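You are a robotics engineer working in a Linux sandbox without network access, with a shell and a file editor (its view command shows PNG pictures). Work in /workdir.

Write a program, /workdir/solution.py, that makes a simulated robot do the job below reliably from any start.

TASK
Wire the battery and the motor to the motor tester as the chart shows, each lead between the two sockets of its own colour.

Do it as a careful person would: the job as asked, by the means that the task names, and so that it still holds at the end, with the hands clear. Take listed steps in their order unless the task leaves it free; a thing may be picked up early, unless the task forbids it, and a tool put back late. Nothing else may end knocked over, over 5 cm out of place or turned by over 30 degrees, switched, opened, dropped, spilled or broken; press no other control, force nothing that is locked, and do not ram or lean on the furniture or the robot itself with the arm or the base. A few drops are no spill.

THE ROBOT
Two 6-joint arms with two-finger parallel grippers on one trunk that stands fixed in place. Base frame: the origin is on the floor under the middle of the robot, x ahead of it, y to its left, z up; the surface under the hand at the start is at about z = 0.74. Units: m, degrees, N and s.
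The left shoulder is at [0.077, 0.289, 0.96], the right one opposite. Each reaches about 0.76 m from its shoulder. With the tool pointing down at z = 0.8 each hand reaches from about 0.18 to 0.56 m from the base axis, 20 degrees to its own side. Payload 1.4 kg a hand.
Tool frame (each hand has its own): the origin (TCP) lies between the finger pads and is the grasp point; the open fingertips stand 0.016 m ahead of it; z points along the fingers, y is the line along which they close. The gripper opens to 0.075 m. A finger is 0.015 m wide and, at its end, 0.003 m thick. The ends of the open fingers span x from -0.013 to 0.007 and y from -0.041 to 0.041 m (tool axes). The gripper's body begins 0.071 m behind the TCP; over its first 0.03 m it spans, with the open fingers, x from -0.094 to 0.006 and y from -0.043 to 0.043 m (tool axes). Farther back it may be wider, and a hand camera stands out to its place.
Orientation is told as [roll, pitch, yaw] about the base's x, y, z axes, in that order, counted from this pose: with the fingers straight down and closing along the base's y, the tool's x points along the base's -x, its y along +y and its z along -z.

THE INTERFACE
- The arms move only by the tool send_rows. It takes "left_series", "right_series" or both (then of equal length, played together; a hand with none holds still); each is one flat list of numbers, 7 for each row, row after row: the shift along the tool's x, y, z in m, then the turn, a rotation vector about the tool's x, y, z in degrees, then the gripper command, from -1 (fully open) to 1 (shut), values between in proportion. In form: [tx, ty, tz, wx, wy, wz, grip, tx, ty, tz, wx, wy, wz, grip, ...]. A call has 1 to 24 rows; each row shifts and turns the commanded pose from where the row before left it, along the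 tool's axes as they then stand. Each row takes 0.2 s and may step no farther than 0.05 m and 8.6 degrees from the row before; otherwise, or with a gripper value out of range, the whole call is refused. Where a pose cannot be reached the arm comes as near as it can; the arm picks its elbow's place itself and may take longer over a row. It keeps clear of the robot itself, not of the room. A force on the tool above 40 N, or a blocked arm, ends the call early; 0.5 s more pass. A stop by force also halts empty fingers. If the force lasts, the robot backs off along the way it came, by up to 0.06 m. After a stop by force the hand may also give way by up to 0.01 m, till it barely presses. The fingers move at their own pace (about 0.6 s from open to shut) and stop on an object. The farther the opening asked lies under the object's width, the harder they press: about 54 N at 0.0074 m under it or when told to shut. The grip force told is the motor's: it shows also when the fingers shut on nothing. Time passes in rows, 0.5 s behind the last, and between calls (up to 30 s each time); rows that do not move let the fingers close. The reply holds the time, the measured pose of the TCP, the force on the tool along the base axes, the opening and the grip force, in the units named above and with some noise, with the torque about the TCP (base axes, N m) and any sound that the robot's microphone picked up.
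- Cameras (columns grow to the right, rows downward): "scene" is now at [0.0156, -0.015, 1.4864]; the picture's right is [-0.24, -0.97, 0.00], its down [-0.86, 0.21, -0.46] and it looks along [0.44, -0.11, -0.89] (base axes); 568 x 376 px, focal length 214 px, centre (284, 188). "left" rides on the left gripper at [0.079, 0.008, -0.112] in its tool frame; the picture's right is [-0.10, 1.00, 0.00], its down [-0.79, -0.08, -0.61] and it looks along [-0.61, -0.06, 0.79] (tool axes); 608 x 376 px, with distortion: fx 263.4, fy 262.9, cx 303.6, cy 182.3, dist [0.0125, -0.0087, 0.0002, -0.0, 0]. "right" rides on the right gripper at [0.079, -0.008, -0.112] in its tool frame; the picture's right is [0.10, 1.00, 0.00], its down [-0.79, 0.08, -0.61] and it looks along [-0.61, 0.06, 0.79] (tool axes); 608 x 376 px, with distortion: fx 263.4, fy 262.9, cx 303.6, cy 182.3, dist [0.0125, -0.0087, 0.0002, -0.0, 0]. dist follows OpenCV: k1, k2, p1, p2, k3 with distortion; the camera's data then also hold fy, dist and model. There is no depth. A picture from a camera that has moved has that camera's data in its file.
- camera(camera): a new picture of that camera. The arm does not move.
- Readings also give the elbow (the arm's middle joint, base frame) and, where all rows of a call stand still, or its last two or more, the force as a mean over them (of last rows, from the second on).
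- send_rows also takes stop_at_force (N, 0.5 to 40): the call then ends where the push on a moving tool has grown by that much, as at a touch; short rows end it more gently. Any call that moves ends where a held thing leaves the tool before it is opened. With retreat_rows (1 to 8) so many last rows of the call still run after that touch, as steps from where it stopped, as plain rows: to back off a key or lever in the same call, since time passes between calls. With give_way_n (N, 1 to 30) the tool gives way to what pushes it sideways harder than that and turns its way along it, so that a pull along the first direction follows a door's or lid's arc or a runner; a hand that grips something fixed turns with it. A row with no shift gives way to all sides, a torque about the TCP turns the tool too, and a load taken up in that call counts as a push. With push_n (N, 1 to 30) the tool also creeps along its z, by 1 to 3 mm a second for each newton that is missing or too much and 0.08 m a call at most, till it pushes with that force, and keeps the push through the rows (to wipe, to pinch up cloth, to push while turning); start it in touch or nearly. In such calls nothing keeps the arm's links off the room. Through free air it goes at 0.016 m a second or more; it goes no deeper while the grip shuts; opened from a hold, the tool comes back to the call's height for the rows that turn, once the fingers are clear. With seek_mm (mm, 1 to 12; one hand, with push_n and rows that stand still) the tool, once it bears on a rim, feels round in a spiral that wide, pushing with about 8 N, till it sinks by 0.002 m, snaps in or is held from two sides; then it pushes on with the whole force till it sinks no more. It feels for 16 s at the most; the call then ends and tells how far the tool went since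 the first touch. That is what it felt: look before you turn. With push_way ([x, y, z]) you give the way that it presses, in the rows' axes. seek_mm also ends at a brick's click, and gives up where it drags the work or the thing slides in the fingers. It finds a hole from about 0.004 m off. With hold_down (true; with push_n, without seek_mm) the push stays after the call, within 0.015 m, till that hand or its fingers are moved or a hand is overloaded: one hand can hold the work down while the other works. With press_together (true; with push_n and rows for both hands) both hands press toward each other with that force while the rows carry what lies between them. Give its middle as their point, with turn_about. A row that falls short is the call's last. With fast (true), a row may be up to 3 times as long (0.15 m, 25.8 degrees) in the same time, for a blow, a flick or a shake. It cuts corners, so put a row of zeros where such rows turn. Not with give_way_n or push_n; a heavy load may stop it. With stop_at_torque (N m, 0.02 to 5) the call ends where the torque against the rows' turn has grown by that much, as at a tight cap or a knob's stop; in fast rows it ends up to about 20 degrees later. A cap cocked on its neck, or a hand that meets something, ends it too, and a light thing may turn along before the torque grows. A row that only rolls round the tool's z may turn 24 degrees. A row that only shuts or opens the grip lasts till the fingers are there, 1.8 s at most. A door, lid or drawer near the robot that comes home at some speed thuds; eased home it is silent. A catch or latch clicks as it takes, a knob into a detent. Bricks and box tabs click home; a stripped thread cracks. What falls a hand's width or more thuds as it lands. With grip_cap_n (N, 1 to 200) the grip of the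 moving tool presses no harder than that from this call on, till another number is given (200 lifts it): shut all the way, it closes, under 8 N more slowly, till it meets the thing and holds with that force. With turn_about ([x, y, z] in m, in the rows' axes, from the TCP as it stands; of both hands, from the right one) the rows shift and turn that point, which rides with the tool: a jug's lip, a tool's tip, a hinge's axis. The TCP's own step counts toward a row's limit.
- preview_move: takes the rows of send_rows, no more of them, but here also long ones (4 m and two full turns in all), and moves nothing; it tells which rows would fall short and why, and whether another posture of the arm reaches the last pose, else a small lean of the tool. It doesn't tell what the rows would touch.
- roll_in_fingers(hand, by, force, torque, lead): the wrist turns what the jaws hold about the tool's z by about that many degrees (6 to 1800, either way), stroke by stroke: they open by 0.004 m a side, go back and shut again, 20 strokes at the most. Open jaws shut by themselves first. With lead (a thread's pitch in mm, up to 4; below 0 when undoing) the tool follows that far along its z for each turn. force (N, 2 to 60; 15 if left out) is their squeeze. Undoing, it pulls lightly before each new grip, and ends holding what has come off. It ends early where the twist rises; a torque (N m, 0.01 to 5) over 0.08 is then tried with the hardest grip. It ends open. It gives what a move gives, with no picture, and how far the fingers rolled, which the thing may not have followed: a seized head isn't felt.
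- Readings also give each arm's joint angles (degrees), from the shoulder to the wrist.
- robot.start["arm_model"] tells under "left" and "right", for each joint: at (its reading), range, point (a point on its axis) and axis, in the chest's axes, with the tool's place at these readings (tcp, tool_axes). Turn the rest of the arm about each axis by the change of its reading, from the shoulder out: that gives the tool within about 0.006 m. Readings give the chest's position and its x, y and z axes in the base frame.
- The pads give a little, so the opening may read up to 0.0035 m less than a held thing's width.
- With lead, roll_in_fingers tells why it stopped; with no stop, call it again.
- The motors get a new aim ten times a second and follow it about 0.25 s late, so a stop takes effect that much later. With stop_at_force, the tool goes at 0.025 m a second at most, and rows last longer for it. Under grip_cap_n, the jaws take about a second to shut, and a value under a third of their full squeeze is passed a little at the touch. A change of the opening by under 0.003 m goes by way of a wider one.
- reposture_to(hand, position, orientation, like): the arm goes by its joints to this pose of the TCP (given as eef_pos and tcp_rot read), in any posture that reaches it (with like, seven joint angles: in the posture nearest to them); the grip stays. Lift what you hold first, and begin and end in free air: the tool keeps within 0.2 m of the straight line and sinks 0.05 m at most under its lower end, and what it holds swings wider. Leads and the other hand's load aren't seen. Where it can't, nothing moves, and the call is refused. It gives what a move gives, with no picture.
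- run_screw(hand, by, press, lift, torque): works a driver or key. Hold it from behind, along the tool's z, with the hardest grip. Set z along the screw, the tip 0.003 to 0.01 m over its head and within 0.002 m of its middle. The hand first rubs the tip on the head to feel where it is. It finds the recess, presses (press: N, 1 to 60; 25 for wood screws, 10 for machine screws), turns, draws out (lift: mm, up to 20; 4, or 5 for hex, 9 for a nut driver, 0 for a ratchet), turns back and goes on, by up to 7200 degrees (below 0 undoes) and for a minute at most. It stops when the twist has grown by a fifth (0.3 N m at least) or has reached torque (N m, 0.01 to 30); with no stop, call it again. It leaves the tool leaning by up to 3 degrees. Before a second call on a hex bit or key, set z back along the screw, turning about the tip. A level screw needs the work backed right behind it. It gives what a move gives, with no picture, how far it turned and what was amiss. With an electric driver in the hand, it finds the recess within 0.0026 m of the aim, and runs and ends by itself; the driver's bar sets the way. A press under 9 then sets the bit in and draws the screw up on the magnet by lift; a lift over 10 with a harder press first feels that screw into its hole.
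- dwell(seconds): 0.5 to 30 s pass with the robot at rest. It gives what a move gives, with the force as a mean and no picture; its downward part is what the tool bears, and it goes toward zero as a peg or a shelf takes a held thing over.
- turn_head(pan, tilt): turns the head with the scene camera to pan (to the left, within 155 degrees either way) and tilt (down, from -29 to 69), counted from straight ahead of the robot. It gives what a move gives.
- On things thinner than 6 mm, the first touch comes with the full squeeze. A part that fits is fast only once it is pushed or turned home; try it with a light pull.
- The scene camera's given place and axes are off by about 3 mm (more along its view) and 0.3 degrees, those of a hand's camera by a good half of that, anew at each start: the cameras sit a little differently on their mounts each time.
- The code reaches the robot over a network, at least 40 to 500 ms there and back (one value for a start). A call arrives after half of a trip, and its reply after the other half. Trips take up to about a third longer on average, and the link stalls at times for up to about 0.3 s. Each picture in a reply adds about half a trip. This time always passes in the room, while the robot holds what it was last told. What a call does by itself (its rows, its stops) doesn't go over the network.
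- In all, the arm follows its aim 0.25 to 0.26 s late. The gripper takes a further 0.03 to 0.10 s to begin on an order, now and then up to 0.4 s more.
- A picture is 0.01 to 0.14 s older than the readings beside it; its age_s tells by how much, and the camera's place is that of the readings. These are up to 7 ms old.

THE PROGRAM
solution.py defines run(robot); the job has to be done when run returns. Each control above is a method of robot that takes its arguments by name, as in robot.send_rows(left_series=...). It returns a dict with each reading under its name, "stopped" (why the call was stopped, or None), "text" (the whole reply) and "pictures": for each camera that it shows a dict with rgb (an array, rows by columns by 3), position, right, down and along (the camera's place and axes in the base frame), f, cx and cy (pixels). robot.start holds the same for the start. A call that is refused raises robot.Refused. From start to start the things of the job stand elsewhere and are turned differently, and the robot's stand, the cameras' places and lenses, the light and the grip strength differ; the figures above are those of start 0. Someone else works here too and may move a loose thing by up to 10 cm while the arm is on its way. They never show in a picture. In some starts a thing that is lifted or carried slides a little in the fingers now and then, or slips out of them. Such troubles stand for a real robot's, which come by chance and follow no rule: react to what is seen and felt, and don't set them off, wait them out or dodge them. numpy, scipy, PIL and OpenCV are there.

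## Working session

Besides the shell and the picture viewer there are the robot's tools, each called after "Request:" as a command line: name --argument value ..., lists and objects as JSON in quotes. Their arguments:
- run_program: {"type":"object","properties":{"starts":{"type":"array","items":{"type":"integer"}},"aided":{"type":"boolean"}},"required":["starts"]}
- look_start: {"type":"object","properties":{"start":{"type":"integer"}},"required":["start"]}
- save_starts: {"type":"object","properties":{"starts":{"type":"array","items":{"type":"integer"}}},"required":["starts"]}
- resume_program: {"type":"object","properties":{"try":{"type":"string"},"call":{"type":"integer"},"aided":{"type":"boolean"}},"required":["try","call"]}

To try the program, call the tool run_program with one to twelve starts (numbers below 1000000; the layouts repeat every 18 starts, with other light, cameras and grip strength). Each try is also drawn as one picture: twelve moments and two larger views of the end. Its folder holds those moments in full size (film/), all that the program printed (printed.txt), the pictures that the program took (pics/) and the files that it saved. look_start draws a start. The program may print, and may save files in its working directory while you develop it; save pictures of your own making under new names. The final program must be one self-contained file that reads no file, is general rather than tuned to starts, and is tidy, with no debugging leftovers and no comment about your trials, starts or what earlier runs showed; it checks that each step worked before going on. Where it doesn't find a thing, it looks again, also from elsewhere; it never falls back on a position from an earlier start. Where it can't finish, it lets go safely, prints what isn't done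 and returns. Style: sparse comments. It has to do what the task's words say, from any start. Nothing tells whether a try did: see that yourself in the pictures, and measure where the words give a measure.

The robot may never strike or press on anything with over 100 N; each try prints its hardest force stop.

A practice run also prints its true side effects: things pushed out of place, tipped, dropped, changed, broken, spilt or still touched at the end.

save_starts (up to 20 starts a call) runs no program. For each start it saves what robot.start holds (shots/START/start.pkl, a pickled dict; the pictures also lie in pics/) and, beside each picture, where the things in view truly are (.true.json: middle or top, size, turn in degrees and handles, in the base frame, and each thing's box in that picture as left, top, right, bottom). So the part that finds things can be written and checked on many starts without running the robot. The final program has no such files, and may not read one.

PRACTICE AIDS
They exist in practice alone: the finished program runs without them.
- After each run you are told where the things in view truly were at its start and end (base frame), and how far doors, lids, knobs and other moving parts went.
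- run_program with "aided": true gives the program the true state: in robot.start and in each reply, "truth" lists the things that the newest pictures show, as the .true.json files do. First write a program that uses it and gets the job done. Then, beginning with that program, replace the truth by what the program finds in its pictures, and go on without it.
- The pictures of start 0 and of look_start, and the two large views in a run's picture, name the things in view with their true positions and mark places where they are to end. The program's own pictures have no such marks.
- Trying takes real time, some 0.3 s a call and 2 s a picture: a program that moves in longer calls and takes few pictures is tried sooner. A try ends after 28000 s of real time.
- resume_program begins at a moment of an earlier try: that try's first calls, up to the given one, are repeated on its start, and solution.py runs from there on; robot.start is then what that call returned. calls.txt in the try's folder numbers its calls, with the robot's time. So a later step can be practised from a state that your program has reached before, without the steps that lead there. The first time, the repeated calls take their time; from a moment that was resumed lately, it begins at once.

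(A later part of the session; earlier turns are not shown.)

```bash
cd /workdir && wc -l src/*.py dev.py && cat src/a_geom.py src/c_arm.py
```

```text
  253 src/a_geom.py
  298 src/b_vision.py
  130 src/c_arm.py
  146 src/d_scene.py
  382 src/e_job.py
   62 dev.py
 1271 total
"""Wires the battery and the motor to the motor tester with the five banana leads."""
from collections import ChainMap, namedtuple

import cv2
import numpy as np
from scipy.spatial.transform import Rotation

TABLE = 0.74
SOCKET_Z = TABLE + 0.030
PLUG_Z = TABLE + 0.006
RING = 0.0095

# Sockets on each front panel, in m to the left of its middle.
PANELS = {
    'battery': {'red': 0.014, 'black': -0.014},
    'tester': {'red': 0.062, 'black': 0.034, 'blue': -0.006, 'yellow': -0.034, 'orange': -0.062},
    'motor': {'blue': 0.028, 'yellow': 0.0, 'orange': -0.028},
}
COLOURS = tuple(PANELS['tester'])
SOCKETS = [(device, colour) for device in PANELS for colour in PANELS[device]]

# Boxes round the devices: from and to behind the panel, half width, height.
BOXES = [('battery', 0.0, 0.03, 0.036, 0.048), ('battery', 0.03, 0.11, 0.052, 0.055), ('tester', 0.0, 0.09, 0.085, 0.048),
         ('motor', 0.0, 0.03, 0.05, 0.048), ('motor', 0.025, 0.13, 0.035, 0.095)]

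# A plug along its own x axis, and its radii.
BOOT, REAR, FRONT, TIP = -0.031, -0.021, 0.007, 0.0215
BODY_R, PIN_R, BOOT_R = 0.006, 0.002, (0.0041, 0.0025)
PIN = TIP - FRONT

# Convex pieces of a finger in tool axes, y counted from its pad.
FINGER = (
    1e-3 * np.array([[4, 0, 16], [-5.5, 0, 16], [4, 3, 16], [-5.5, 3, 16],
                     [5, 0, -4], [-27, 0, -4], [5, 7, -4], [-27, 7, -4]]),
    1e-3 * np.array([[5, 0, -4], [-27, 0, -4], [5, 7, -4], [-27, 7, -4],
                     [6, 0, -52], [-75, 1, -52], [6, 25, -52], [-75, 25, -52]]),
)
GRIPPER_BODY = 1e-3 * np.array([[x, y, z] for x in (-90, 6) for y in (-62, 62) for z in (-54, -110)])
HAND = 1e-3 * np.array(  # points on the fingers' edges, the body and the camera
    [[x, side * y, z] for z in range(16, -56, -4) for side in (-1, 1) for y in (9.5, 12.5 + 0.28 * (16 - z))
     for x in np.linspace(5, -5.5 - 1.08 * (16 - z), 4)]
    + [[x, y, -54] for x in (-90, 6) for y in (-62, 0, 62)]
    + [[x, y, z] for x, z in ((60, -125), (100, -98), (115, -118)) for y in (-32, 0, 32)])
FINGERTIP = np.array([0.004, 0.0, 0.016])
FULL_OPEN = 0.075
DOWN = np.diag([-1.0, 1.0, -1.0])
UP = np.array([0.0, 0.0, 1.0])
rad = np.radians


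def unit(v):
    return v / np.linalg.norm(v, axis=-1, keepdims=True)


def ramp(x, zero, one):
    return np.clip((x - zero) / (one - zero), 0, 1)


def wrap(angle):
    return (angle + np.pi) % (2 * np.pi) - np.pi


def turn(vector):
    return cv2.Rodrigues(np.asarray(vector, float))[0]


def turn_of(R):
    return Rotation.from_matrix(R).as_rotvec()


def axes(yaw, pitch=0.0):
    cy, sy, cp, sp = np.cos(yaw), np.sin(yaw), np.cos(pitch), np.sin(pitch)
    return np.array([[cy * cp, -sy, cy * sp], [sy * cp, cy, sy * sp], [-sp, 0, cp]])


def nearest_rotation(M):
    u, _, vt = np.linalg.svd(np.asarray(M, float))
    return u @ vt


class Pose:
    def __init__(self, p, R):
        self.p, self.R = np.asarray(p, float), R

    def __matmul__(self, other):
        return Pose(self.p + self.R @ other.p, self.R @ other.R)

    def __call__(self, points):
        return self.p + np.asarray(points) @ self.R.T

    def inv(self):
        return Pose(-self.R.T @ self.p, self.R.T)

    def shifted(self, d):
        return Pose(self.p + d, self.R)

    def along(self, distance):
        return self.shifted(self.R[:, 0] * distance)

    def raised(self, level):
        return self.shifted(UP * max(0, level - self.p[2]))

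    def toward(self, other, part):
        return Pose(self.p + part * (other.p - self.p), self.R @ turn(part * turn_of(self.R.T @ other.R)))

    def apart(self, other):
        """Distance and angle to another pose."""
        return np.linalg.norm(other.p - self.p), np.linalg.norm(turn_of(self.R.T @ other.R))


def hand_pose(p, yaw, lean):
    """The hand points down, its fingers leaning forward along yaw."""
    return Pose(p, axes(yaw, -lean) @ DOWN)


def heading(hand):
    return np.arctan2(-hand.R[0, 1], hand.R[1, 1])


def plug_pose(v):
    return Pose(v[:3], axes(v[3], v[4]))


def plug_values(pose):
    a = pose.R[:, 0]
    return np.r_[pose.p, np.arctan2(a[1], a[0]), -np.arcsin(a[2])]


def socket_pose(panel, offset):
    """At the mouth of the hole, x pointing into it."""
    R = axes(panel[2])
    return Pose(np.array([panel[0], panel[1], SOCKET_Z]) + offset * R[:, 1], R)


class Camera:
    def __init__(self, picture, pose=None):
        self.picture = picture
        self.pose = pose or Pose(picture['position'], nearest_rotation(
            np.array([picture['right'], picture['down'], picture['along']]).T))
        self.f = np.array([picture['f'], picture.get('fy', picture['f'])])
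        self.c = np.array([picture['cx'], picture['cy']])
        self.k = picture.get('dist', (0.0, 0.0))

    def bulge(self, n):
        r = np.minimum((n * n).sum(-1, keepdims=True), 2.5)
        return 1 + self.k[0] * r + self.k[1] * r * r

    def pixels(self, points):
        q = (points - self.pose.p) @ self.pose.R
        n = q[..., :2] / np.maximum(q[..., 2:], 1e-3)
        return n * self.bulge(n) * self.f + self.c

    def on_level(self, uv, z):
        n = (np.asarray(uv, float) - self.c) / self.f
        d = np.append(n / self.bulge(n), 1) @ self.pose.R.T
        return self.pose.p + d * (z - self.pose.p[2]) / min(d[2], -1e-3)


class Chain:
    """Kinematics of one arm."""

    def __init__(self, start, side):
        model = start['arm_model'][side]
        chest = Pose(start['chest position'], np.array(start['chest axes'], float).T)
        self.used = [i for i, a in enumerate(model['axis']) if np.any(a)]
        self.home = rad(model['at'])[self.used]
        self.limits = rad(model['range'])[self.used]
        self.limits[2, 0] += rad(18)  # the elbow stays bent
        self.points = chest(np.array(model['point'])[self.used])
        self.axes = unit(np.array(model['axis'])[self.used] @ chest.R.T)
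        self.tool = Pose(chest(model['tcp']), nearest_rotation(chest.R @ np.array(model['tool_axes']).T))

    def forward(self, q):
        R, t, points, ways = np.eye(3), np.zeros(3), [], []
        for p, a, d in zip(self.points, self.axes, q - self.home):
            points.append(R @ p + t)
            ways.append(R @ a)
            Q = turn(ways[-1] * d)
            R, t = Q @ R, Q @ (t - points[-1]) + points[-1]
        return Pose(t, R) @ self.tool, np.array(points), np.array(ways)

    def jacobian(self, q):
        pose, points, ways = self.forward(q)
        return pose, np.c_[np.cross(ways, pose.p - points), ways].T

    def inverse(self, goal):
        q, scale = self.home, np.array([1, 1, 1, 0.2, 0.2, 0.2])
        for _ in range(30):
            pose, J = self.jacobian(q)
            J = J * scale[:, None]
            miss = np.r_[goal.p - pose.p, turn_of(goal.R @ pose.R.T)] * scale
            if np.linalg.norm(miss) < 2e-5:
                break
            step = J.T @ np.linalg.solve(J @ J.T + 1e-5 * np.eye(6), miss)
            q = np.clip(q + step * min(1, 0.4 / abs(step).max()), *self.limits.T)
        return q, np.linalg.norm(miss)


Fit = namedtuple('Fit', 'values z H rows root')


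class Belief:
    """One Gaussian over named groups of unknowns."""

    def __init__(self):
        self.mean, self.cov, self.index = np.zeros(0), np.zeros((0, 0)), {}

    def __contains__(self, name):
        return name in self.index

    def __getitem__(self, name):
        return self.mean[self.index[name]]

    def put(self, name, mean, spread):
        if name not in self.index:
            self.index[name] = len(self.mean) + np.arange(len(mean))
            self.mean, self.cov = np.pad(self.mean, (0, len(mean))), np.pad(self.cov, (0, len(mean)))
        i = self.index[name]
        self.mean[i] = mean
        self.cov[i, :] = self.cov[:, i] = 0
        self.loosen(name, spread)

    def loosen(self, name, spread):
        i = self.index[name]
        self.cov[i, i] += np.square(spread)

    def solve(self, names, residuals, guess=None):
        """Best values of these groups given residuals(values), which are in standard deviations."""
        i = np.concatenate([self.index[n] for n in names])
        cuts = np.cumsum([len(self.index[n]) for n in names])[:-1]
        root = np.linalg.cholesky(self.cov[np.ix_(i, i)] + 1e-14 * np.eye(len(i)))

        def values(z):
            return ChainMap(dict(zip(names, np.split(self.mean[i] + root @ z, cuts))), self)

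        z = np.zeros(len(i)) if guess is None else guess.z
        for _ in range(3):
            r = residuals(values(z))
            J = np.array([residuals(values(z + 1e-4 * e)) - r for e in np.eye(len(i))]).T / 1e-4
            step = np.zeros(len(i))
            for width in (8, 4, 2, 1, 1):
                weighted = J.T / (1 + ((r + J @ step) / width) ** 2)
                H = weighted @ J + np.eye(len(i))
                step = -np.linalg.solve(H, weighted @ r + z)
            z = z + step
            if step @ H @ step < 0.3:
                break
        return Fit(values(z), z, H, i, root)

    def accept(self, fit):
        gain = np.linalg.solve(fit.root, self.cov[fit.rows]).T
        self.mean = self.mean + gain @ fit.z
        self.cov = self.cov - gain @ (np.eye(len(fit.z)) - np.linalg.inv(fit.H)) @ gain.T


STIFFNESS = np.array([200, 300, 300, 14, 14, 14])  # of the joints, N m per radian
SAFE_LEVEL = TABLE + 0.095


class Arm:
    """Moves one hand to true poses. Its part of the belief: joint offsets, their slopes, the camera's shift."""

    def __init__(self, robot, side, belief):
        self.robot, self.side, self.belief = robot, side, belief
        self.sign = 1 if side == 'left' else -1
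        self.chain = Chain(robot.start, side)
        self.mount = self.chain.tool.inv() @ Camera(robot.start['pictures'][side]).pose
        self.balance = np.ones(3), 100.0
        self.grip, self.heard = -1.0, ''
        self.note(robot.start)
        self.aim, self.last_q = self.read, self.q
        self.middle_q = self.chain.inverse(hand_pose([0.42, 0.12 * self.sign, 0.8], 0, rad(15)))[0]
        belief.put(side, np.zeros(15), np.r_[rad([1.5, 3, 3, 3, 2, 4]), [0.025] * 6, [0.001] * 3])
        lever = self.chain.jacobian(self.middle_q)[1][:3]
        belief.accept(belief.solve([side], lambda v: lever @ v[side][:6] / 0.007))

    def note(self, reply):
        self.read = Pose(reply[self.side + '_eef_pos'],
                         Rotation.from_euler('xyz', reply[self.side + '_tcp_rot'], degrees=True).as_matrix() @ DOWN)
        self.q = rad(reply[self.side + '_joint angles'])[self.chain.used]
        self.width = reply[self.side + '_grip_width']
        self.listen(reply)

    def listen(self, reply):
        self.heard += ''.join(line for line in reply.get('text', '').splitlines() if line.startswith('heard'))

    def corrected(self, pose, q, error):
        slip = error[:6] + error[6:12] * (q - self.middle_q)
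        return self.chain.forward(q + slip)[0] @ self.chain.forward(q)[0].inv() @ pose

    def pose(self, values=None):
        return self.corrected(self.read, self.q, (self.belief if values is None else values)[self.side])

    def joints_for(self, pose):
        """The joint readings at which the hand truly is at pose, and how far short of it it stays."""
        q, miss = self.chain.inverse(pose)
        error = self.belief[self.side]
        return (q - error[:6] + error[6:12] * self.middle_q) / (1 + error[6:12]), miss

    def command_for(self, pose, push=np.zeros(6)):
        """The soft joints are aimed beyond their places by as much as this push will bend them."""
        q = self.joints_for(pose)[0]
        return self.chain.forward(q + self.chain.jacobian(q)[1].T @ push / STIFFNESS)[0]

    def margin(self, pose):
        """Degrees left to the nearest joint limit; below zero out of reach."""
        q, miss = self.joints_for(pose)
        if miss > 5e-4:
            return -1000 * miss
        return np.degrees(np.minimum(q - self.chain.limits[:, 0], self.chain.limits[:, 1] - q).min())

    def rows_to(self, goal, step):
        shift, spin = goal.p - self.aim.p, turn_of(self.aim.R.T @ goal.R)
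        count = int(max(1, np.ceil(np.linalg.norm(shift) / step), np.ceil(np.linalg.norm(spin) / min(rad(7), 6 * step))))
        rows = [np.r_[(self.aim.R @ turn(spin * k / count)).T @ shift / count, np.degrees(spin) / count, self.grip]
                for k in range(count)]
        self.aim = goal
        return rows

    def send(self, rows, loaded=False, **options):
        """True if all rows ran. Free of load, the aim that is kept here follows the readings."""
        for k in range(0, len(rows), 24):
            reply = self.robot.send_rows(**{self.side + '_series': np.ravel(rows[k:k + 24]).tolist()}, **options)
            self.note(reply)
            if reply['stopped'] or 'out of reach' in reply['text']:
                self.aim = self.read
                return False
        if not loaded:
            distance, angle = self.aim.apart(self.read)
            self.aim = self.aim.toward(self.read, 1 if distance > 0.01 or angle > rad(2.5) else 0.25)
        return True

    def go(self, *legs, **options):
        """Each leg is a true pose and the length of a row on the way to it."""
        return self.send([row for pose, step in legs for row in self.rows_to(self.command_for(pose), step)], **options)

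    def nudge(self, *legs, **options):
        """Like go, but counted from where the hand has stuck."""
        self.aim = self.command_for(self.pose())
        return self.go(*legs, **options)

    def press(self, pose, push, step):
        return self.send(self.rows_to(self.command_for(pose, push), step), loaded=True)

    def cross_to(self, goal, step):
        """A long straight move in free air, in pieces that each stay within reach."""
        for _ in range(2):
            stops = [self.pose(), goal]
            if abs(heading(goal) - heading(stops[0])) > rad(150):
                stops.insert(1, hand_pose((goal.p + stops[0].p) / 2, (heading(goal) + heading(stops[0])) / 2, rad(15)))
            legs = []
            for a, b in zip(stops, stops[1:]):
                distance, angle = a.apart(b)
                count = int(1 + max(distance / 0.085, angle / rad(27)))
                legs += [(a.toward(b, (k + 1) / count), step) for k in range(count)]
            if self.go(*legs) or self.grip == 1:
                break

    def travel(self, goal):
        """Up, across and down."""
        here = self.pose()
        if here.p[2] < SAFE_LEVEL - 0.01:
            self.go((here.raised(SAFE_LEVEL), 0.02))
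        self.cross_to(goal.raised(SAFE_LEVEL), 0.045)
        if goal.p[2] < SAFE_LEVEL:
            self.go((goal, 0.008))

    def open_to(self, width):
        self.grip = float(np.clip(1 - 2 * width / FULL_OPEN, -1, 1))

    def move_fingers(self, width):
        self.open_to(width)
        self.send([np.r_[np.zeros(6), self.grip]])

    def look(self):
        reply = self.robot.camera(camera=self.side)
        self.listen(reply)
        moved = abs(self.q - self.last_q)
        self.belief.loosen(self.side, np.r_[np.hypot(rad(0.08), 0.012 * moved + 0.004 * moved.max()), np.zeros(9)])
        self.last_q = self.q
        view = View(self, reply['pictures'][self.side])
        self.read = view.read
        return view
```

```bash
cd /workdir && cat src/b_vision.py src/d_scene.py
```

```text
def sample(image, uv):
    uv = np.asarray(uv, np.float32)
    out = cv2.remap(image, uv.reshape(-1, uv.shape[-2], 2), None, cv2.INTER_LINEAR,
                    borderMode=cv2.BORDER_CONSTANT)
    return out.reshape(uv.shape[:-1] + image.shape[2:])


def white_balance(rgb, before):
    """Gains that give the green mat its own colour, and the mat's brightness."""
    px = cv2.blur(rgb, (5, 5))[::3, ::3].reshape(-1, 3) + 1.0
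    tint = np.log(px[:, [0, 2]] / px[:, 1:2])
    mat = (px[:, 1] > 45) & (tint.sum(1) < -0.14) & (tint[:, 0] < 0.02) & (tint.min(1) > -0.45)
    if mat.sum() < 1000:
        return before
    red, blue = np.median(tint[mat], 0)
    return np.exp([-0.15 - red, 0, -0.135 - blue]), np.median(px[mat, 1])


def colour_maps(image, level):
    """How much each pixel looks like each material, from 0 to 1."""
    smooth = cv2.GaussianBlur(image, (0, 0), 0.6)
    r, g, b = cv2.split(smooth)
    top = smooth.max(2)
    sat = (top - smooth.min(2)) / (top + 8)
    hue = np.degrees(np.arctan2(1.732 * (g - b), 2 * r - g - b))
    green = (g - (r + b) / 2) / (g + 8)
    mat = ramp(green, 0.06, 0.1) * ramp(sat, 0.3, 0.22)
    light = g * (cv2.GaussianBlur(mat, (0, 0), 12) + 0.01) / (cv2.GaussianBlur(g * mat, (0, 0), 12) + 0.01 * level)
    strong = ramp(sat, 0.3, 0.55)
    maps = {
        'red': strong * ramp(hue, -30, -15) * ramp(hue, 15, 10),
        'orange': strong * ramp(hue, 10, 15) * ramp(hue, 36, 30),
        'yellow': strong * ramp(hue, 36, 44) * ramp(hue, 75, 62),
        'gold': ramp(sat, 0.25, 0.5) * ramp(hue, 28, 36) * ramp(hue, 80, 62),
        'blue': ramp(sat, 0.25, 0.48) * ramp(hue, -175, -160) * ramp(hue, -105, -120),
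        'black': ramp(light, 0.85, 0.6) * ramp(green, 0.13, 0.06) * ramp(sat, 0.35, 0.22),
        'dark': ramp(light, 0.85, 0.6) * ramp(sat, 0.4, 0.3),
        'panel': ramp(light, 0.7, 0.9) * ramp(sat, 0.3, 0.18),
    }
    return {name: m.astype(np.float32) for name, m in maps.items()}


def plug_corners():
    t = (np.arange(8) + 0.5) * np.pi / 4
    r = BODY_R / np.cos(np.pi / 8)
    return np.array([[x, r * np.cos(a), r * np.sin(a)] for x in (REAR, FRONT) for a in t])


def plug_outline(camera, pose):
    """Points of a plug's outline in its own axes, their outward normals in the picture, and their parts."""
    corners, x = plug_corners(), np.array([1.0, 0, 0])
    eye = pose.inv()(camera.pose.p)
    side = unit(np.array([0, -eye[2], eye[1]]))
    height = np.hypot(eye[1], eye[2])
    found = []

    def line(a, b, inner, part):
        u, v, w = camera.pixels(pose([a, b, inner]))
        length = np.linalg.norm(v - u)
        if length > 1.5:
            n = np.array([v[1] - u[1], u[0] - v[0]]) / length
            count = int(np.clip(length / 3, 1, 8))
            found.extend((a + (b - a) * (k + 0.5) / count, n * np.sign(n @ (u - w)), part) for k in range(count))

    hull = cv2.convexHull(camera.pixels(pose(corners)).astype(np.float32), returnPoints=False)[:, 0]
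    for a, b in zip(corners[hull], corners[np.roll(hull, 1)]):
        if a[0] != b[0]:
            line(a, b, corners.mean(0), 'side')
        elif a[0] == FRONT:
            line(a, b, corners.mean(0), 'front')
        elif abs((a + b) @ side / 2) > BOOT_R[0] + 0.0005:
            line(a, b, corners.mean(0), 'rear')
    boot = REAR - 0.002 - 0.0045 * abs(eye[0] - REAR) / height
    pin = FRONT + 0.001 + BODY_R * max(0, FRONT - eye[0]) / height
    for s in (side, -side):
        if boot > BOOT + 0.002:
            line(x * boot + s * np.interp(boot, (BOOT, REAR), BOOT_R[::-1]), x * BOOT + s * BOOT_R[1], x * BOOT, 'boot')
        if pin < TIP - 0.005:
            line(x * pin + s * PIN_R, x * (TIP - 0.004) + s * PIN_R, x * pin, 'pin')
    ball = x * (TIP - 0.0015)
    sight = unit(ball - eye)
    ahead = unit(x - sight * sight[0])
    for t in (-0.6, -0.2, 0.2, 0.6):
        point = ball + 0.0015 * (ahead * np.cos(t) + side * np.sin(t))
        u, w = camera.pixels(pose([point, ball]))
        found.append((point, unit(u - w), 'tip'))
    return [np.array(column) for column in zip(*found)]


def circle(radius, count):
    t = (np.arange(count) + 0.5) * 2 * np.pi / count
    return np.c_[np.zeros(count), radius * np.cos(t), radius * np.sin(t)]


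def plug_template(eye):
    """Points in a plug's axes that show its colour, its pin, or neither, when seen from eye."""
    x, side, height = np.array([1.0, 0, 0]), unit(np.array([0, -eye[2], eye[1]])), np.hypot(eye[1], eye[2])
    behind, ahead = (1e3 * BODY_R * max(0, d) / height for d in (eye[0] - REAR, FRONT - eye[0]))
    pin, boot = min(19.5, 10 + ahead), max(-36, -24 - behind)

    def patch(*groups):
        return 1e-3 * np.array([x * s + side * t for along, across in groups for s in along for t in across])

    return (patch((np.linspace(-20, 6, 7), (-4.2, 0, 4.2)), ((boot, boot - 4, boot - 8), (0,))),
            patch((np.linspace(pin, 20.5, 4), (0,))),
            patch((np.linspace(-20, 6, 6), (-9, 9)), ((boot - 3, boot - 8), (-6, 6)), ((max(pin, 17) + 2,), (-4.5, 4.5)),
                  ((25.5, 28, 31), (-2, 0, 2))))


def plug_hull(margin):
    r = BODY_R + margin
    return np.vstack([circle(r, 8) + [FRONT, 0, 0], circle(r, 8) + [REAR, 0, 0], circle(r - 0.003, 8) + [BOOT, 0, 0]])


class Outline(namedtuple('Outline', 'points normals seen weights')):
    """Edge points found in a picture for the points of a model."""

    def misses(self, camera, pose):
        return ((camera.pixels(pose(self.points)) - self.seen) * self.normals).sum(1)

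    def residuals(self, camera, pose):
        miss = self.misses(camera, pose)
        return self.weights * (miss - 0.5 * (miss @ self.weights) / (self.weights.sum() + 1e-9)) / 0.8

    def quality(self, camera, pose):
        return self.weights @ (abs(self.misses(camera, pose)) < 1.3) / max(len(self.weights), 12)


class View:
    """One picture of a hand's camera with the readings that belong to it."""

    def __init__(self, arm, picture):
        self.arm, self.picture, self.q = arm, picture, arm.q
        self.read = Camera(picture).pose @ arm.mount.inv()
        arm.balance = white_balance(picture['rgb'], arm.balance)
        self.image = (picture['rgb'] * arm.balance[0]).astype(np.float32)
        self.maps = colour_maps(self.image, arm.balance[1])
        self.free = np.ones(self.image.shape[:2], np.float32)
        self.width = arm.width
        own = Camera(picture, arm.mount.shifted(arm.belief[arm.side][12:]))
        for sign in (1, -1):
            for piece in FINGER:
                self.hide(own.pixels((piece + [0, arm.width / 2, 0]) * [1, sign, 1]))
        self.hide(own.pixels(GRIPPER_BODY))
        self.cached = None, None

    def hide(self, uv):
        hull = cv2.convexHull(np.round(np.clip(uv, -2000, 2000) * 16).astype(np.int32))
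        cv2.fillConvexPoly(self.free, hull, 0.0, shift=4)

    def hand(self, values):
        error = values[self.arm.side]
        if self.cached[0] != error.tobytes():
            self.cached = error.tobytes(), self.arm.corrected(self.read, self.q, error)
        return self.cached[1]

    def camera(self, values):
        return Camera(self.picture, self.hand(values) @ self.arm.mount.shifted(values[self.arm.side][12:]))

    def edges(self, uv, normals, reach, inner, outer=None):
        """Along each normal, the place where inner material gives way to outer, and how clear that is."""
        t = np.arange(-reach - 3, reach + 3.01, 0.5)
        line = uv[:, None] + t[:, None] * normals[:, None]
        colour, inside = sample(self.image, line), inner(line)
        step = np.clip(np.roll(inside, 4, 1) - np.roll(inside, -4, 1), 0, 1)
        if outer is not None:
            step = step * np.roll(outer(line), -4, 1)
        slope = np.roll(colour, 1, 1) - np.roll(colour, -1, 1)
        score = step ** 2 * np.sqrt(np.linalg.norm(slope, axis=2)) * np.exp(-0.5 * (t / (reach + 1)) ** 2)
        row, best = np.arange(len(uv)), (score * (abs(t) <= reach)).argmax(1)
        near = np.clip(best[:, None] + np.arange(-3, 4), 0, len(t) - 1)
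        change = colour[row, near[:, 0]] - colour[row, near[:, -1]]
        mass = np.clip((slope[row[:, None], near] * change[:, None]).sum(2), 0, None) ** 2 + 1e-9
        seen = uv + normals * ((mass * t[near]).sum(1) / mass.sum(1))[:, None]
        return seen, ramp(step[row, best], 0.2, 0.55)

    def clear(self, uv, normals):
        return sample(self.free, uv[:, None] + np.array([-2, 0, 2.5])[:, None] * normals[:, None]).min(1) > 0.9

    def material(self, name):
        return lambda uv: sample(self.maps[name], uv)

    def plug_edges(self, camera, pose, colour, reach):
        points, normals, parts = plug_outline(camera, pose)
        uv = camera.pixels(pose(points))
        metal = np.isin(parts, ('pin', 'tip'))[:, None]
        seen, weights = self.edges(uv, normals, reach, lambda line: np.where(
            metal, sample(self.maps['gold'], line), sample(self.maps[colour], line)))
        clear = self.clear(uv, normals) | (metal[:, 0] & (sample(self.free, uv) > 0.5))
        return Outline(points[clear], normals[clear], seen[clear], weights[clear])

    def ring_edges(self, camera, pose, colour, reach):
        points = circle(RING, 24)
        uv = camera.pixels(pose(points))
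        tangent = unit(np.roll(uv, 1, 0) - np.roll(uv, -1, 0) + 1e-9)
        normals = tangent[:, ::-1] * [1, -1]
        normals *= np.sign(((uv - uv.mean(0)) * normals).sum(1))[:, None]
        seen, weights = self.edges(uv, normals, reach, self.material(ring_material(colour)), self.material('panel'))
        clear = self.clear(uv, normals)
        return Outline(points[clear], normals[clear], seen[clear], weights[clear])

    def fit_plug(self, belief, names, place, colour, reaches=(4, 2.5), extra=lambda values: []):
        """Fits these groups so that a plug at place(values) matches the picture. Gives the fit and its quality."""
        fit, values = None, belief
        for reach in reaches:
            outline = self.plug_edges(self.camera(values), place(values), colour, reach)
            fit = belief.solve(names, lambda v: np.r_[outline.residuals(self.camera(v), place(v)), extra(v)], fit)
            values = fit.values
        return fit, outline.quality(self.camera(values), place(values))

    def rings_in_sight(self, values, devices):
        camera, found = self.camera(values), []
        for device in devices:
            for colour, offset in PANELS[device].items():
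                pose = socket_pose(values[device], offset)
                way = pose.p - camera.pose.p
                uv = camera.pixels(pose.p)
                if (unit(way) @ pose.R[:, 0] > 0.4 and np.linalg.norm(way) < 0.48
                        and np.all(uv > 0) and np.all(uv < self.free.shape[::-1])):
                    found.append((device, colour))
        return found

    def ring_shift(self, values, rings, radius):
        """The shift in pixels that lays the expected rings onto those in the picture."""
        camera = self.camera(values)
        steps = np.arange(-radius, radius + 0.1, 1.5)
        shifts = np.stack(np.meshgrid(steps, steps), -1).reshape(-1, 1, 2)
        score = -0.25 * (shifts[:, 0] ** 2).sum(1) / radius ** 2
        for device, colour in rings:
            pose = socket_pose(values[device], PANELS[device][colour])
            inside = sample(self.maps[ring_material(colour)] * self.free, camera.pixels(pose(circle(0.007, 12))) + shifts)
            around = sample(self.maps['panel'] * self.free, camera.pixels(pose(circle(0.0122, 12))) + shifts)
            score = score + (0.5 if colour == 'black' else 1) * (inside * around).mean(1) ** 2
        return shifts[score.argmax(), 0], score.max()

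    def ring_blobs(self, values, colour):
        """Middles of the round patches of a colour, as if they were at the sockets' height."""
        camera, found = self.camera(values), []
        count, _, stats, middles = cv2.connectedComponentsWithStats(((self.maps[colour] * self.free) > 0.5).astype(np.uint8))
        for k in range(1, count):
            pose = Pose(camera.on_level(middles[k], SOCKET_Z), np.eye(3))
            area = cv2.contourArea(camera.pixels(pose(circle(RING, 16))).astype(np.float32))
            around = sample(self.maps['panel'], camera.pixels(pose(circle(0.0135, 16)))).mean()
            if np.linalg.norm(pose.p - camera.pose.p) < 0.55 and 0.45 * area < stats[k, 4] < 1.8 * area and around > 0.75:
                found.append(pose.p)
        return found

    def shows(self, camera, points):
        return sample(self.free, camera.pixels(np.atleast_2d(points))) > 0.9

    def plug_scores(self, camera, pose, colour, shifts):
        """How much a plug at pose, moved by each shift in pixels, looks like the picture."""
        def mean(name, points):
            uv = camera.pixels(pose(points)) + shifts[:, None]
            return (sample(self.maps[name], uv) * sample(self.free, uv)).mean(1)

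        body, pin, beside = plug_template(pose.inv()(camera.pose.p))
        return 0.72 * mean(colour, body) + 0.28 * mean('gold', pin) - 0.7 * mean(colour, beside)

    def plug_guesses(self, camera, colour, farthest):
        """Likely places of lying plugs, best first, as (score, plug values)."""
        cell = 0.0015
        xs, ys = np.arange(0.17, farthest, cell), np.arange(-0.55, 0.55, cell)
        grid = np.stack(np.broadcast_arrays(xs[None], ys[:, None], PLUG_Z), -1)
        sight = unit(grid - camera.pose.p)
        top = sample(self.maps[colour] * self.free, camera.pixels(grid)) * (sight[..., 2] < -0.42) * (
            sight @ camera.pose.R[:, 2] > 0.5)
        seeds = (cv2.blur(top, (6, 6)) > 0.62) & (cv2.blur(top, (27, 27)) < 0.66)
        tiles = np.argwhere(seeds) // 16
        found = []
        for tile in np.unique(tiles, axis=0):
            places = grid[seeds][(tiles == tile).all(1)]
            shifts = camera.pixels(places) - camera.pixels(places.mean(0))
            for yaw in rad(np.arange(-180, 180, 10)):
                scores = self.plug_scores(camera, Pose(places.mean(0), axes(yaw)), colour, shifts)
                found.append((scores.max(), np.r_[places[scores.argmax()], yaw, 0]))
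        kept = []
        for score, plug in sorted(found, key=lambda f: -f[0]):
            if score > 0.42 and not any(overlap(plug, other) for _, other in kept):
                kept.append((score, plug))
        return kept[:5]

    def clutter(self, camera, points):
        """How much each of these points may be taken up by some lead."""
        uv = camera.pixels(points)
        taken = np.max([sample(self.maps[colour], uv) for colour in COLOURS], 0)
        return np.where(sample(self.free, uv) > 0.9, taken, 0.15)


def overlap(plug, other):
    along, across, _ = plug_pose(other).inv()(plug_pose(plug).along(-0.007).p)
    return abs(along + 0.007) < 0.02 and abs(across) < 0.008


def ring_material(colour):
    return 'dark' if colour == 'black' else colour


Plug = namedtuple('Plug', 'colour values quality crowding')
OPENING = 0.019
GRIP_AT = -0.016


def lying(values):
    return plug_pose(values['plug'])


def in_hand(values, group='held'):
    """The held plug in tool axes."""
    return Pose(np.zeros(3), DOWN) @ plug_pose(values[group])


def finger_room(plug, at):
    """Points that the open fingers take up beside a lying plug."""
    return plug_pose(np.r_[plug[:2], TABLE, plug[3], 0])(
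        [[at + s, side * t, z] for s in np.arange(-0.002, 0.0111, 0.0013) for side in (-1, 1)
         for t in (0.009, 0.011, 0.013) for z in (0.003, 0.008, 0.012)])


class Scene:
    """What the hands' cameras have shown of the devices and the plugs."""

    def __init__(self, belief):
        self.belief = belief
        self.filled = set()
        self.loose = {colour: [] for colour in COLOURS}

    def socket(self, device, colour):
        return socket_pose(self.belief[device], PANELS[device][colour])

    def seated(self, device, colour):
        return self.socket(device, colour).along(-FRONT)

    def empty(self, colour):
        return [device for device, c in SOCKETS if c == colour and (device, c) not in self.filled]

    def bench(self):
        return socket_pose(self.belief['tester'], 0)

    def look(self, arm, radius=20):
        """A new picture, with the hand's pose corrected by the sockets in it."""
        view = arm.look()
        camera = view.camera(self.belief)
        for socket in self.filled:
            self.mask(view, camera, self.seated(*socket)(plug_hull(0.002)))
        self.track_rings(view, radius)
        return view

    @staticmethod
    def mask(view, camera, points):
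        ahead = camera.pose.inv()(points)[:, 2] > 0.02
        if ahead.sum() > 2:
            view.hide(camera.pixels(points[ahead]))

    def track_rings(self, view, radius):
        belief = self.belief
        rings = view.rings_in_sight(belief, [device for device in PANELS if device in belief])
        if not rings:
            return
        shift, score = view.ring_shift(belief, rings, radius)
        if score < 0.3:
            return

        def places(values):
            return [socket_pose(values[device], PANELS[device][colour]) for device, colour in rings]

        def middles(values):
            return view.camera(values).pixels(np.array([pose.p for pose in places(values)]))

        names, seen = [view.arm.side] + sorted({device for device, _ in rings}), middles(belief) + shift
        fit = belief.solve(names, lambda v: (middles(v) - seen).ravel() / 1.5)
        for reach in (5, 3, 2):
            camera = view.camera(fit.values)
            outlines = [view.ring_edges(camera, pose, colour, reach) for pose, (_, colour) in zip(places(fit.values), rings)]
            if max(outline.weights.sum() for outline in outlines) <= 5:
                return
            fit = belief.solve(names, lambda v: np.concatenate(
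                [o.residuals(view.camera(v), pose) for o, pose in zip(outlines, places(v)) if o.weights.sum() > 5]), fit)
        belief.accept(fit)

    def spot_devices(self, view):
        """The tester is known by its row of colours, the others by the rings to its left and right."""
        belief = self.belief
        for _ in range(2):
            blobs = {c: view.ring_blobs(belief, c) for c in ('red', 'blue', 'yellow', 'orange')}
            triples = [(y, b - o) for y in blobs['yellow'] for b in blobs['blue'] for o in blobs['orange']
                       if np.linalg.norm((b + o) / 2 - y) < 0.005 and 0.044 < np.linalg.norm(b - o) < 0.07 and b[1] > o[1]]
            if 'tester' in belief:
                break
            for middle, span in triples:
                if any(np.linalg.norm(middle + span * 96 / 56 - red) < 0.016 for red in blobs['red']):
                    belief.put('tester', np.r_[(middle + span * 34 / 56)[:2], np.arctan2(-span[0], span[1])], [0.03, 0.03, 0.2])
                    self.track_rings(view, 20)
                    break
            else:
                return
        bench = self.bench()
        for device, places, offset, sign in (('motor', [t[0] for t in triples], 0, -1), ('battery', blobs['red'], 0.014, 1)):
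            for place in places:
                ahead, left, _ = bench.inv()(place)
                if device not in belief and abs(ahead) < 0.04 and 0.11 < sign * left < 0.3:
                    belief.put(device, np.r_[(place - offset * bench.R[:, 1])[:2], belief['tester'][2]], [0.02, 0.02, 0.04])
                    belief.accept(belief.solve([device, 'tester'], lambda v: (v[device][2:] - v['tester'][2:]) / 0.01))
                    self.track_rings(view, 20)

    def find_plugs(self, view, colour, least=0.6):
        camera, found = view.camera(self.belief), []
        for score, guess in view.plug_guesses(camera, colour, self.bench().p[0] + 0.09):
            self.belief.put('plug', guess, [0.004, 0.004, 0.0007, 0.15, 0.02])
            fit, quality = view.fit_plug(self.belief, ['plug'], lying, colour)
            values = fit.values['plug']
            if (score + quality) / 2 > least and not any(overlap(values, other.values) for other in found):
                found.append(Plug(colour, values, (score + quality) / 2,
                                  view.clutter(camera, finger_room(values, GRIP_AT)).mean()))
        return found

    def scan(self, view, colours, least=0.6):
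        """Renews the lists of loose plugs where this picture shows the table."""
        camera = view.camera(self.belief)
        for device, near, far, half, height in BOXES:
            self.mask(view, camera, socket_pose(self.belief[device], 0)(
                [[x, y, z + TABLE - SOCKET_Z] for x in (near, far) for y in (-half, half) for z in (0, height)]))
        for colour in colours:
            found = self.find_plugs(view, colour, least)
            unseen = [old for old in self.loose[colour]
                      if not view.shows(camera, plug_pose(old.values)([[BOOT, 0, 0], [0, 0, 0], [TIP, 0, 0]])).all()
                      and not any(np.linalg.norm(old.values[:2] - new.values[:2]) < 0.015 for new in found)]
            self.loose[colour] = sorted(found + unseen, key=lambda plug: -plug.quality)[:len(self.empty(colour))]
        view.scanned = True

    def bumps(self, hand):
        """Whether the hand at this pose would touch a device or a plug in its socket."""
        points = hand(HAND)
        for device, near, far, half, height in BOXES:
            x, y, z = socket_pose(self.belief[device], 0).inv()(points).T
            if np.any((x > near - 0.003) & (x < far) & (abs(y) < half + 0.003) & (z + SOCKET_Z - TABLE < height)):
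                return True
        for socket in self.filled:
            x, y, z = self.seated(*socket).inv()(points).T
            if np.any((x > REAR) & (x < FRONT) & (abs(y) < BODY_R) & (z < BODY_R)):
                return True
        return False
```

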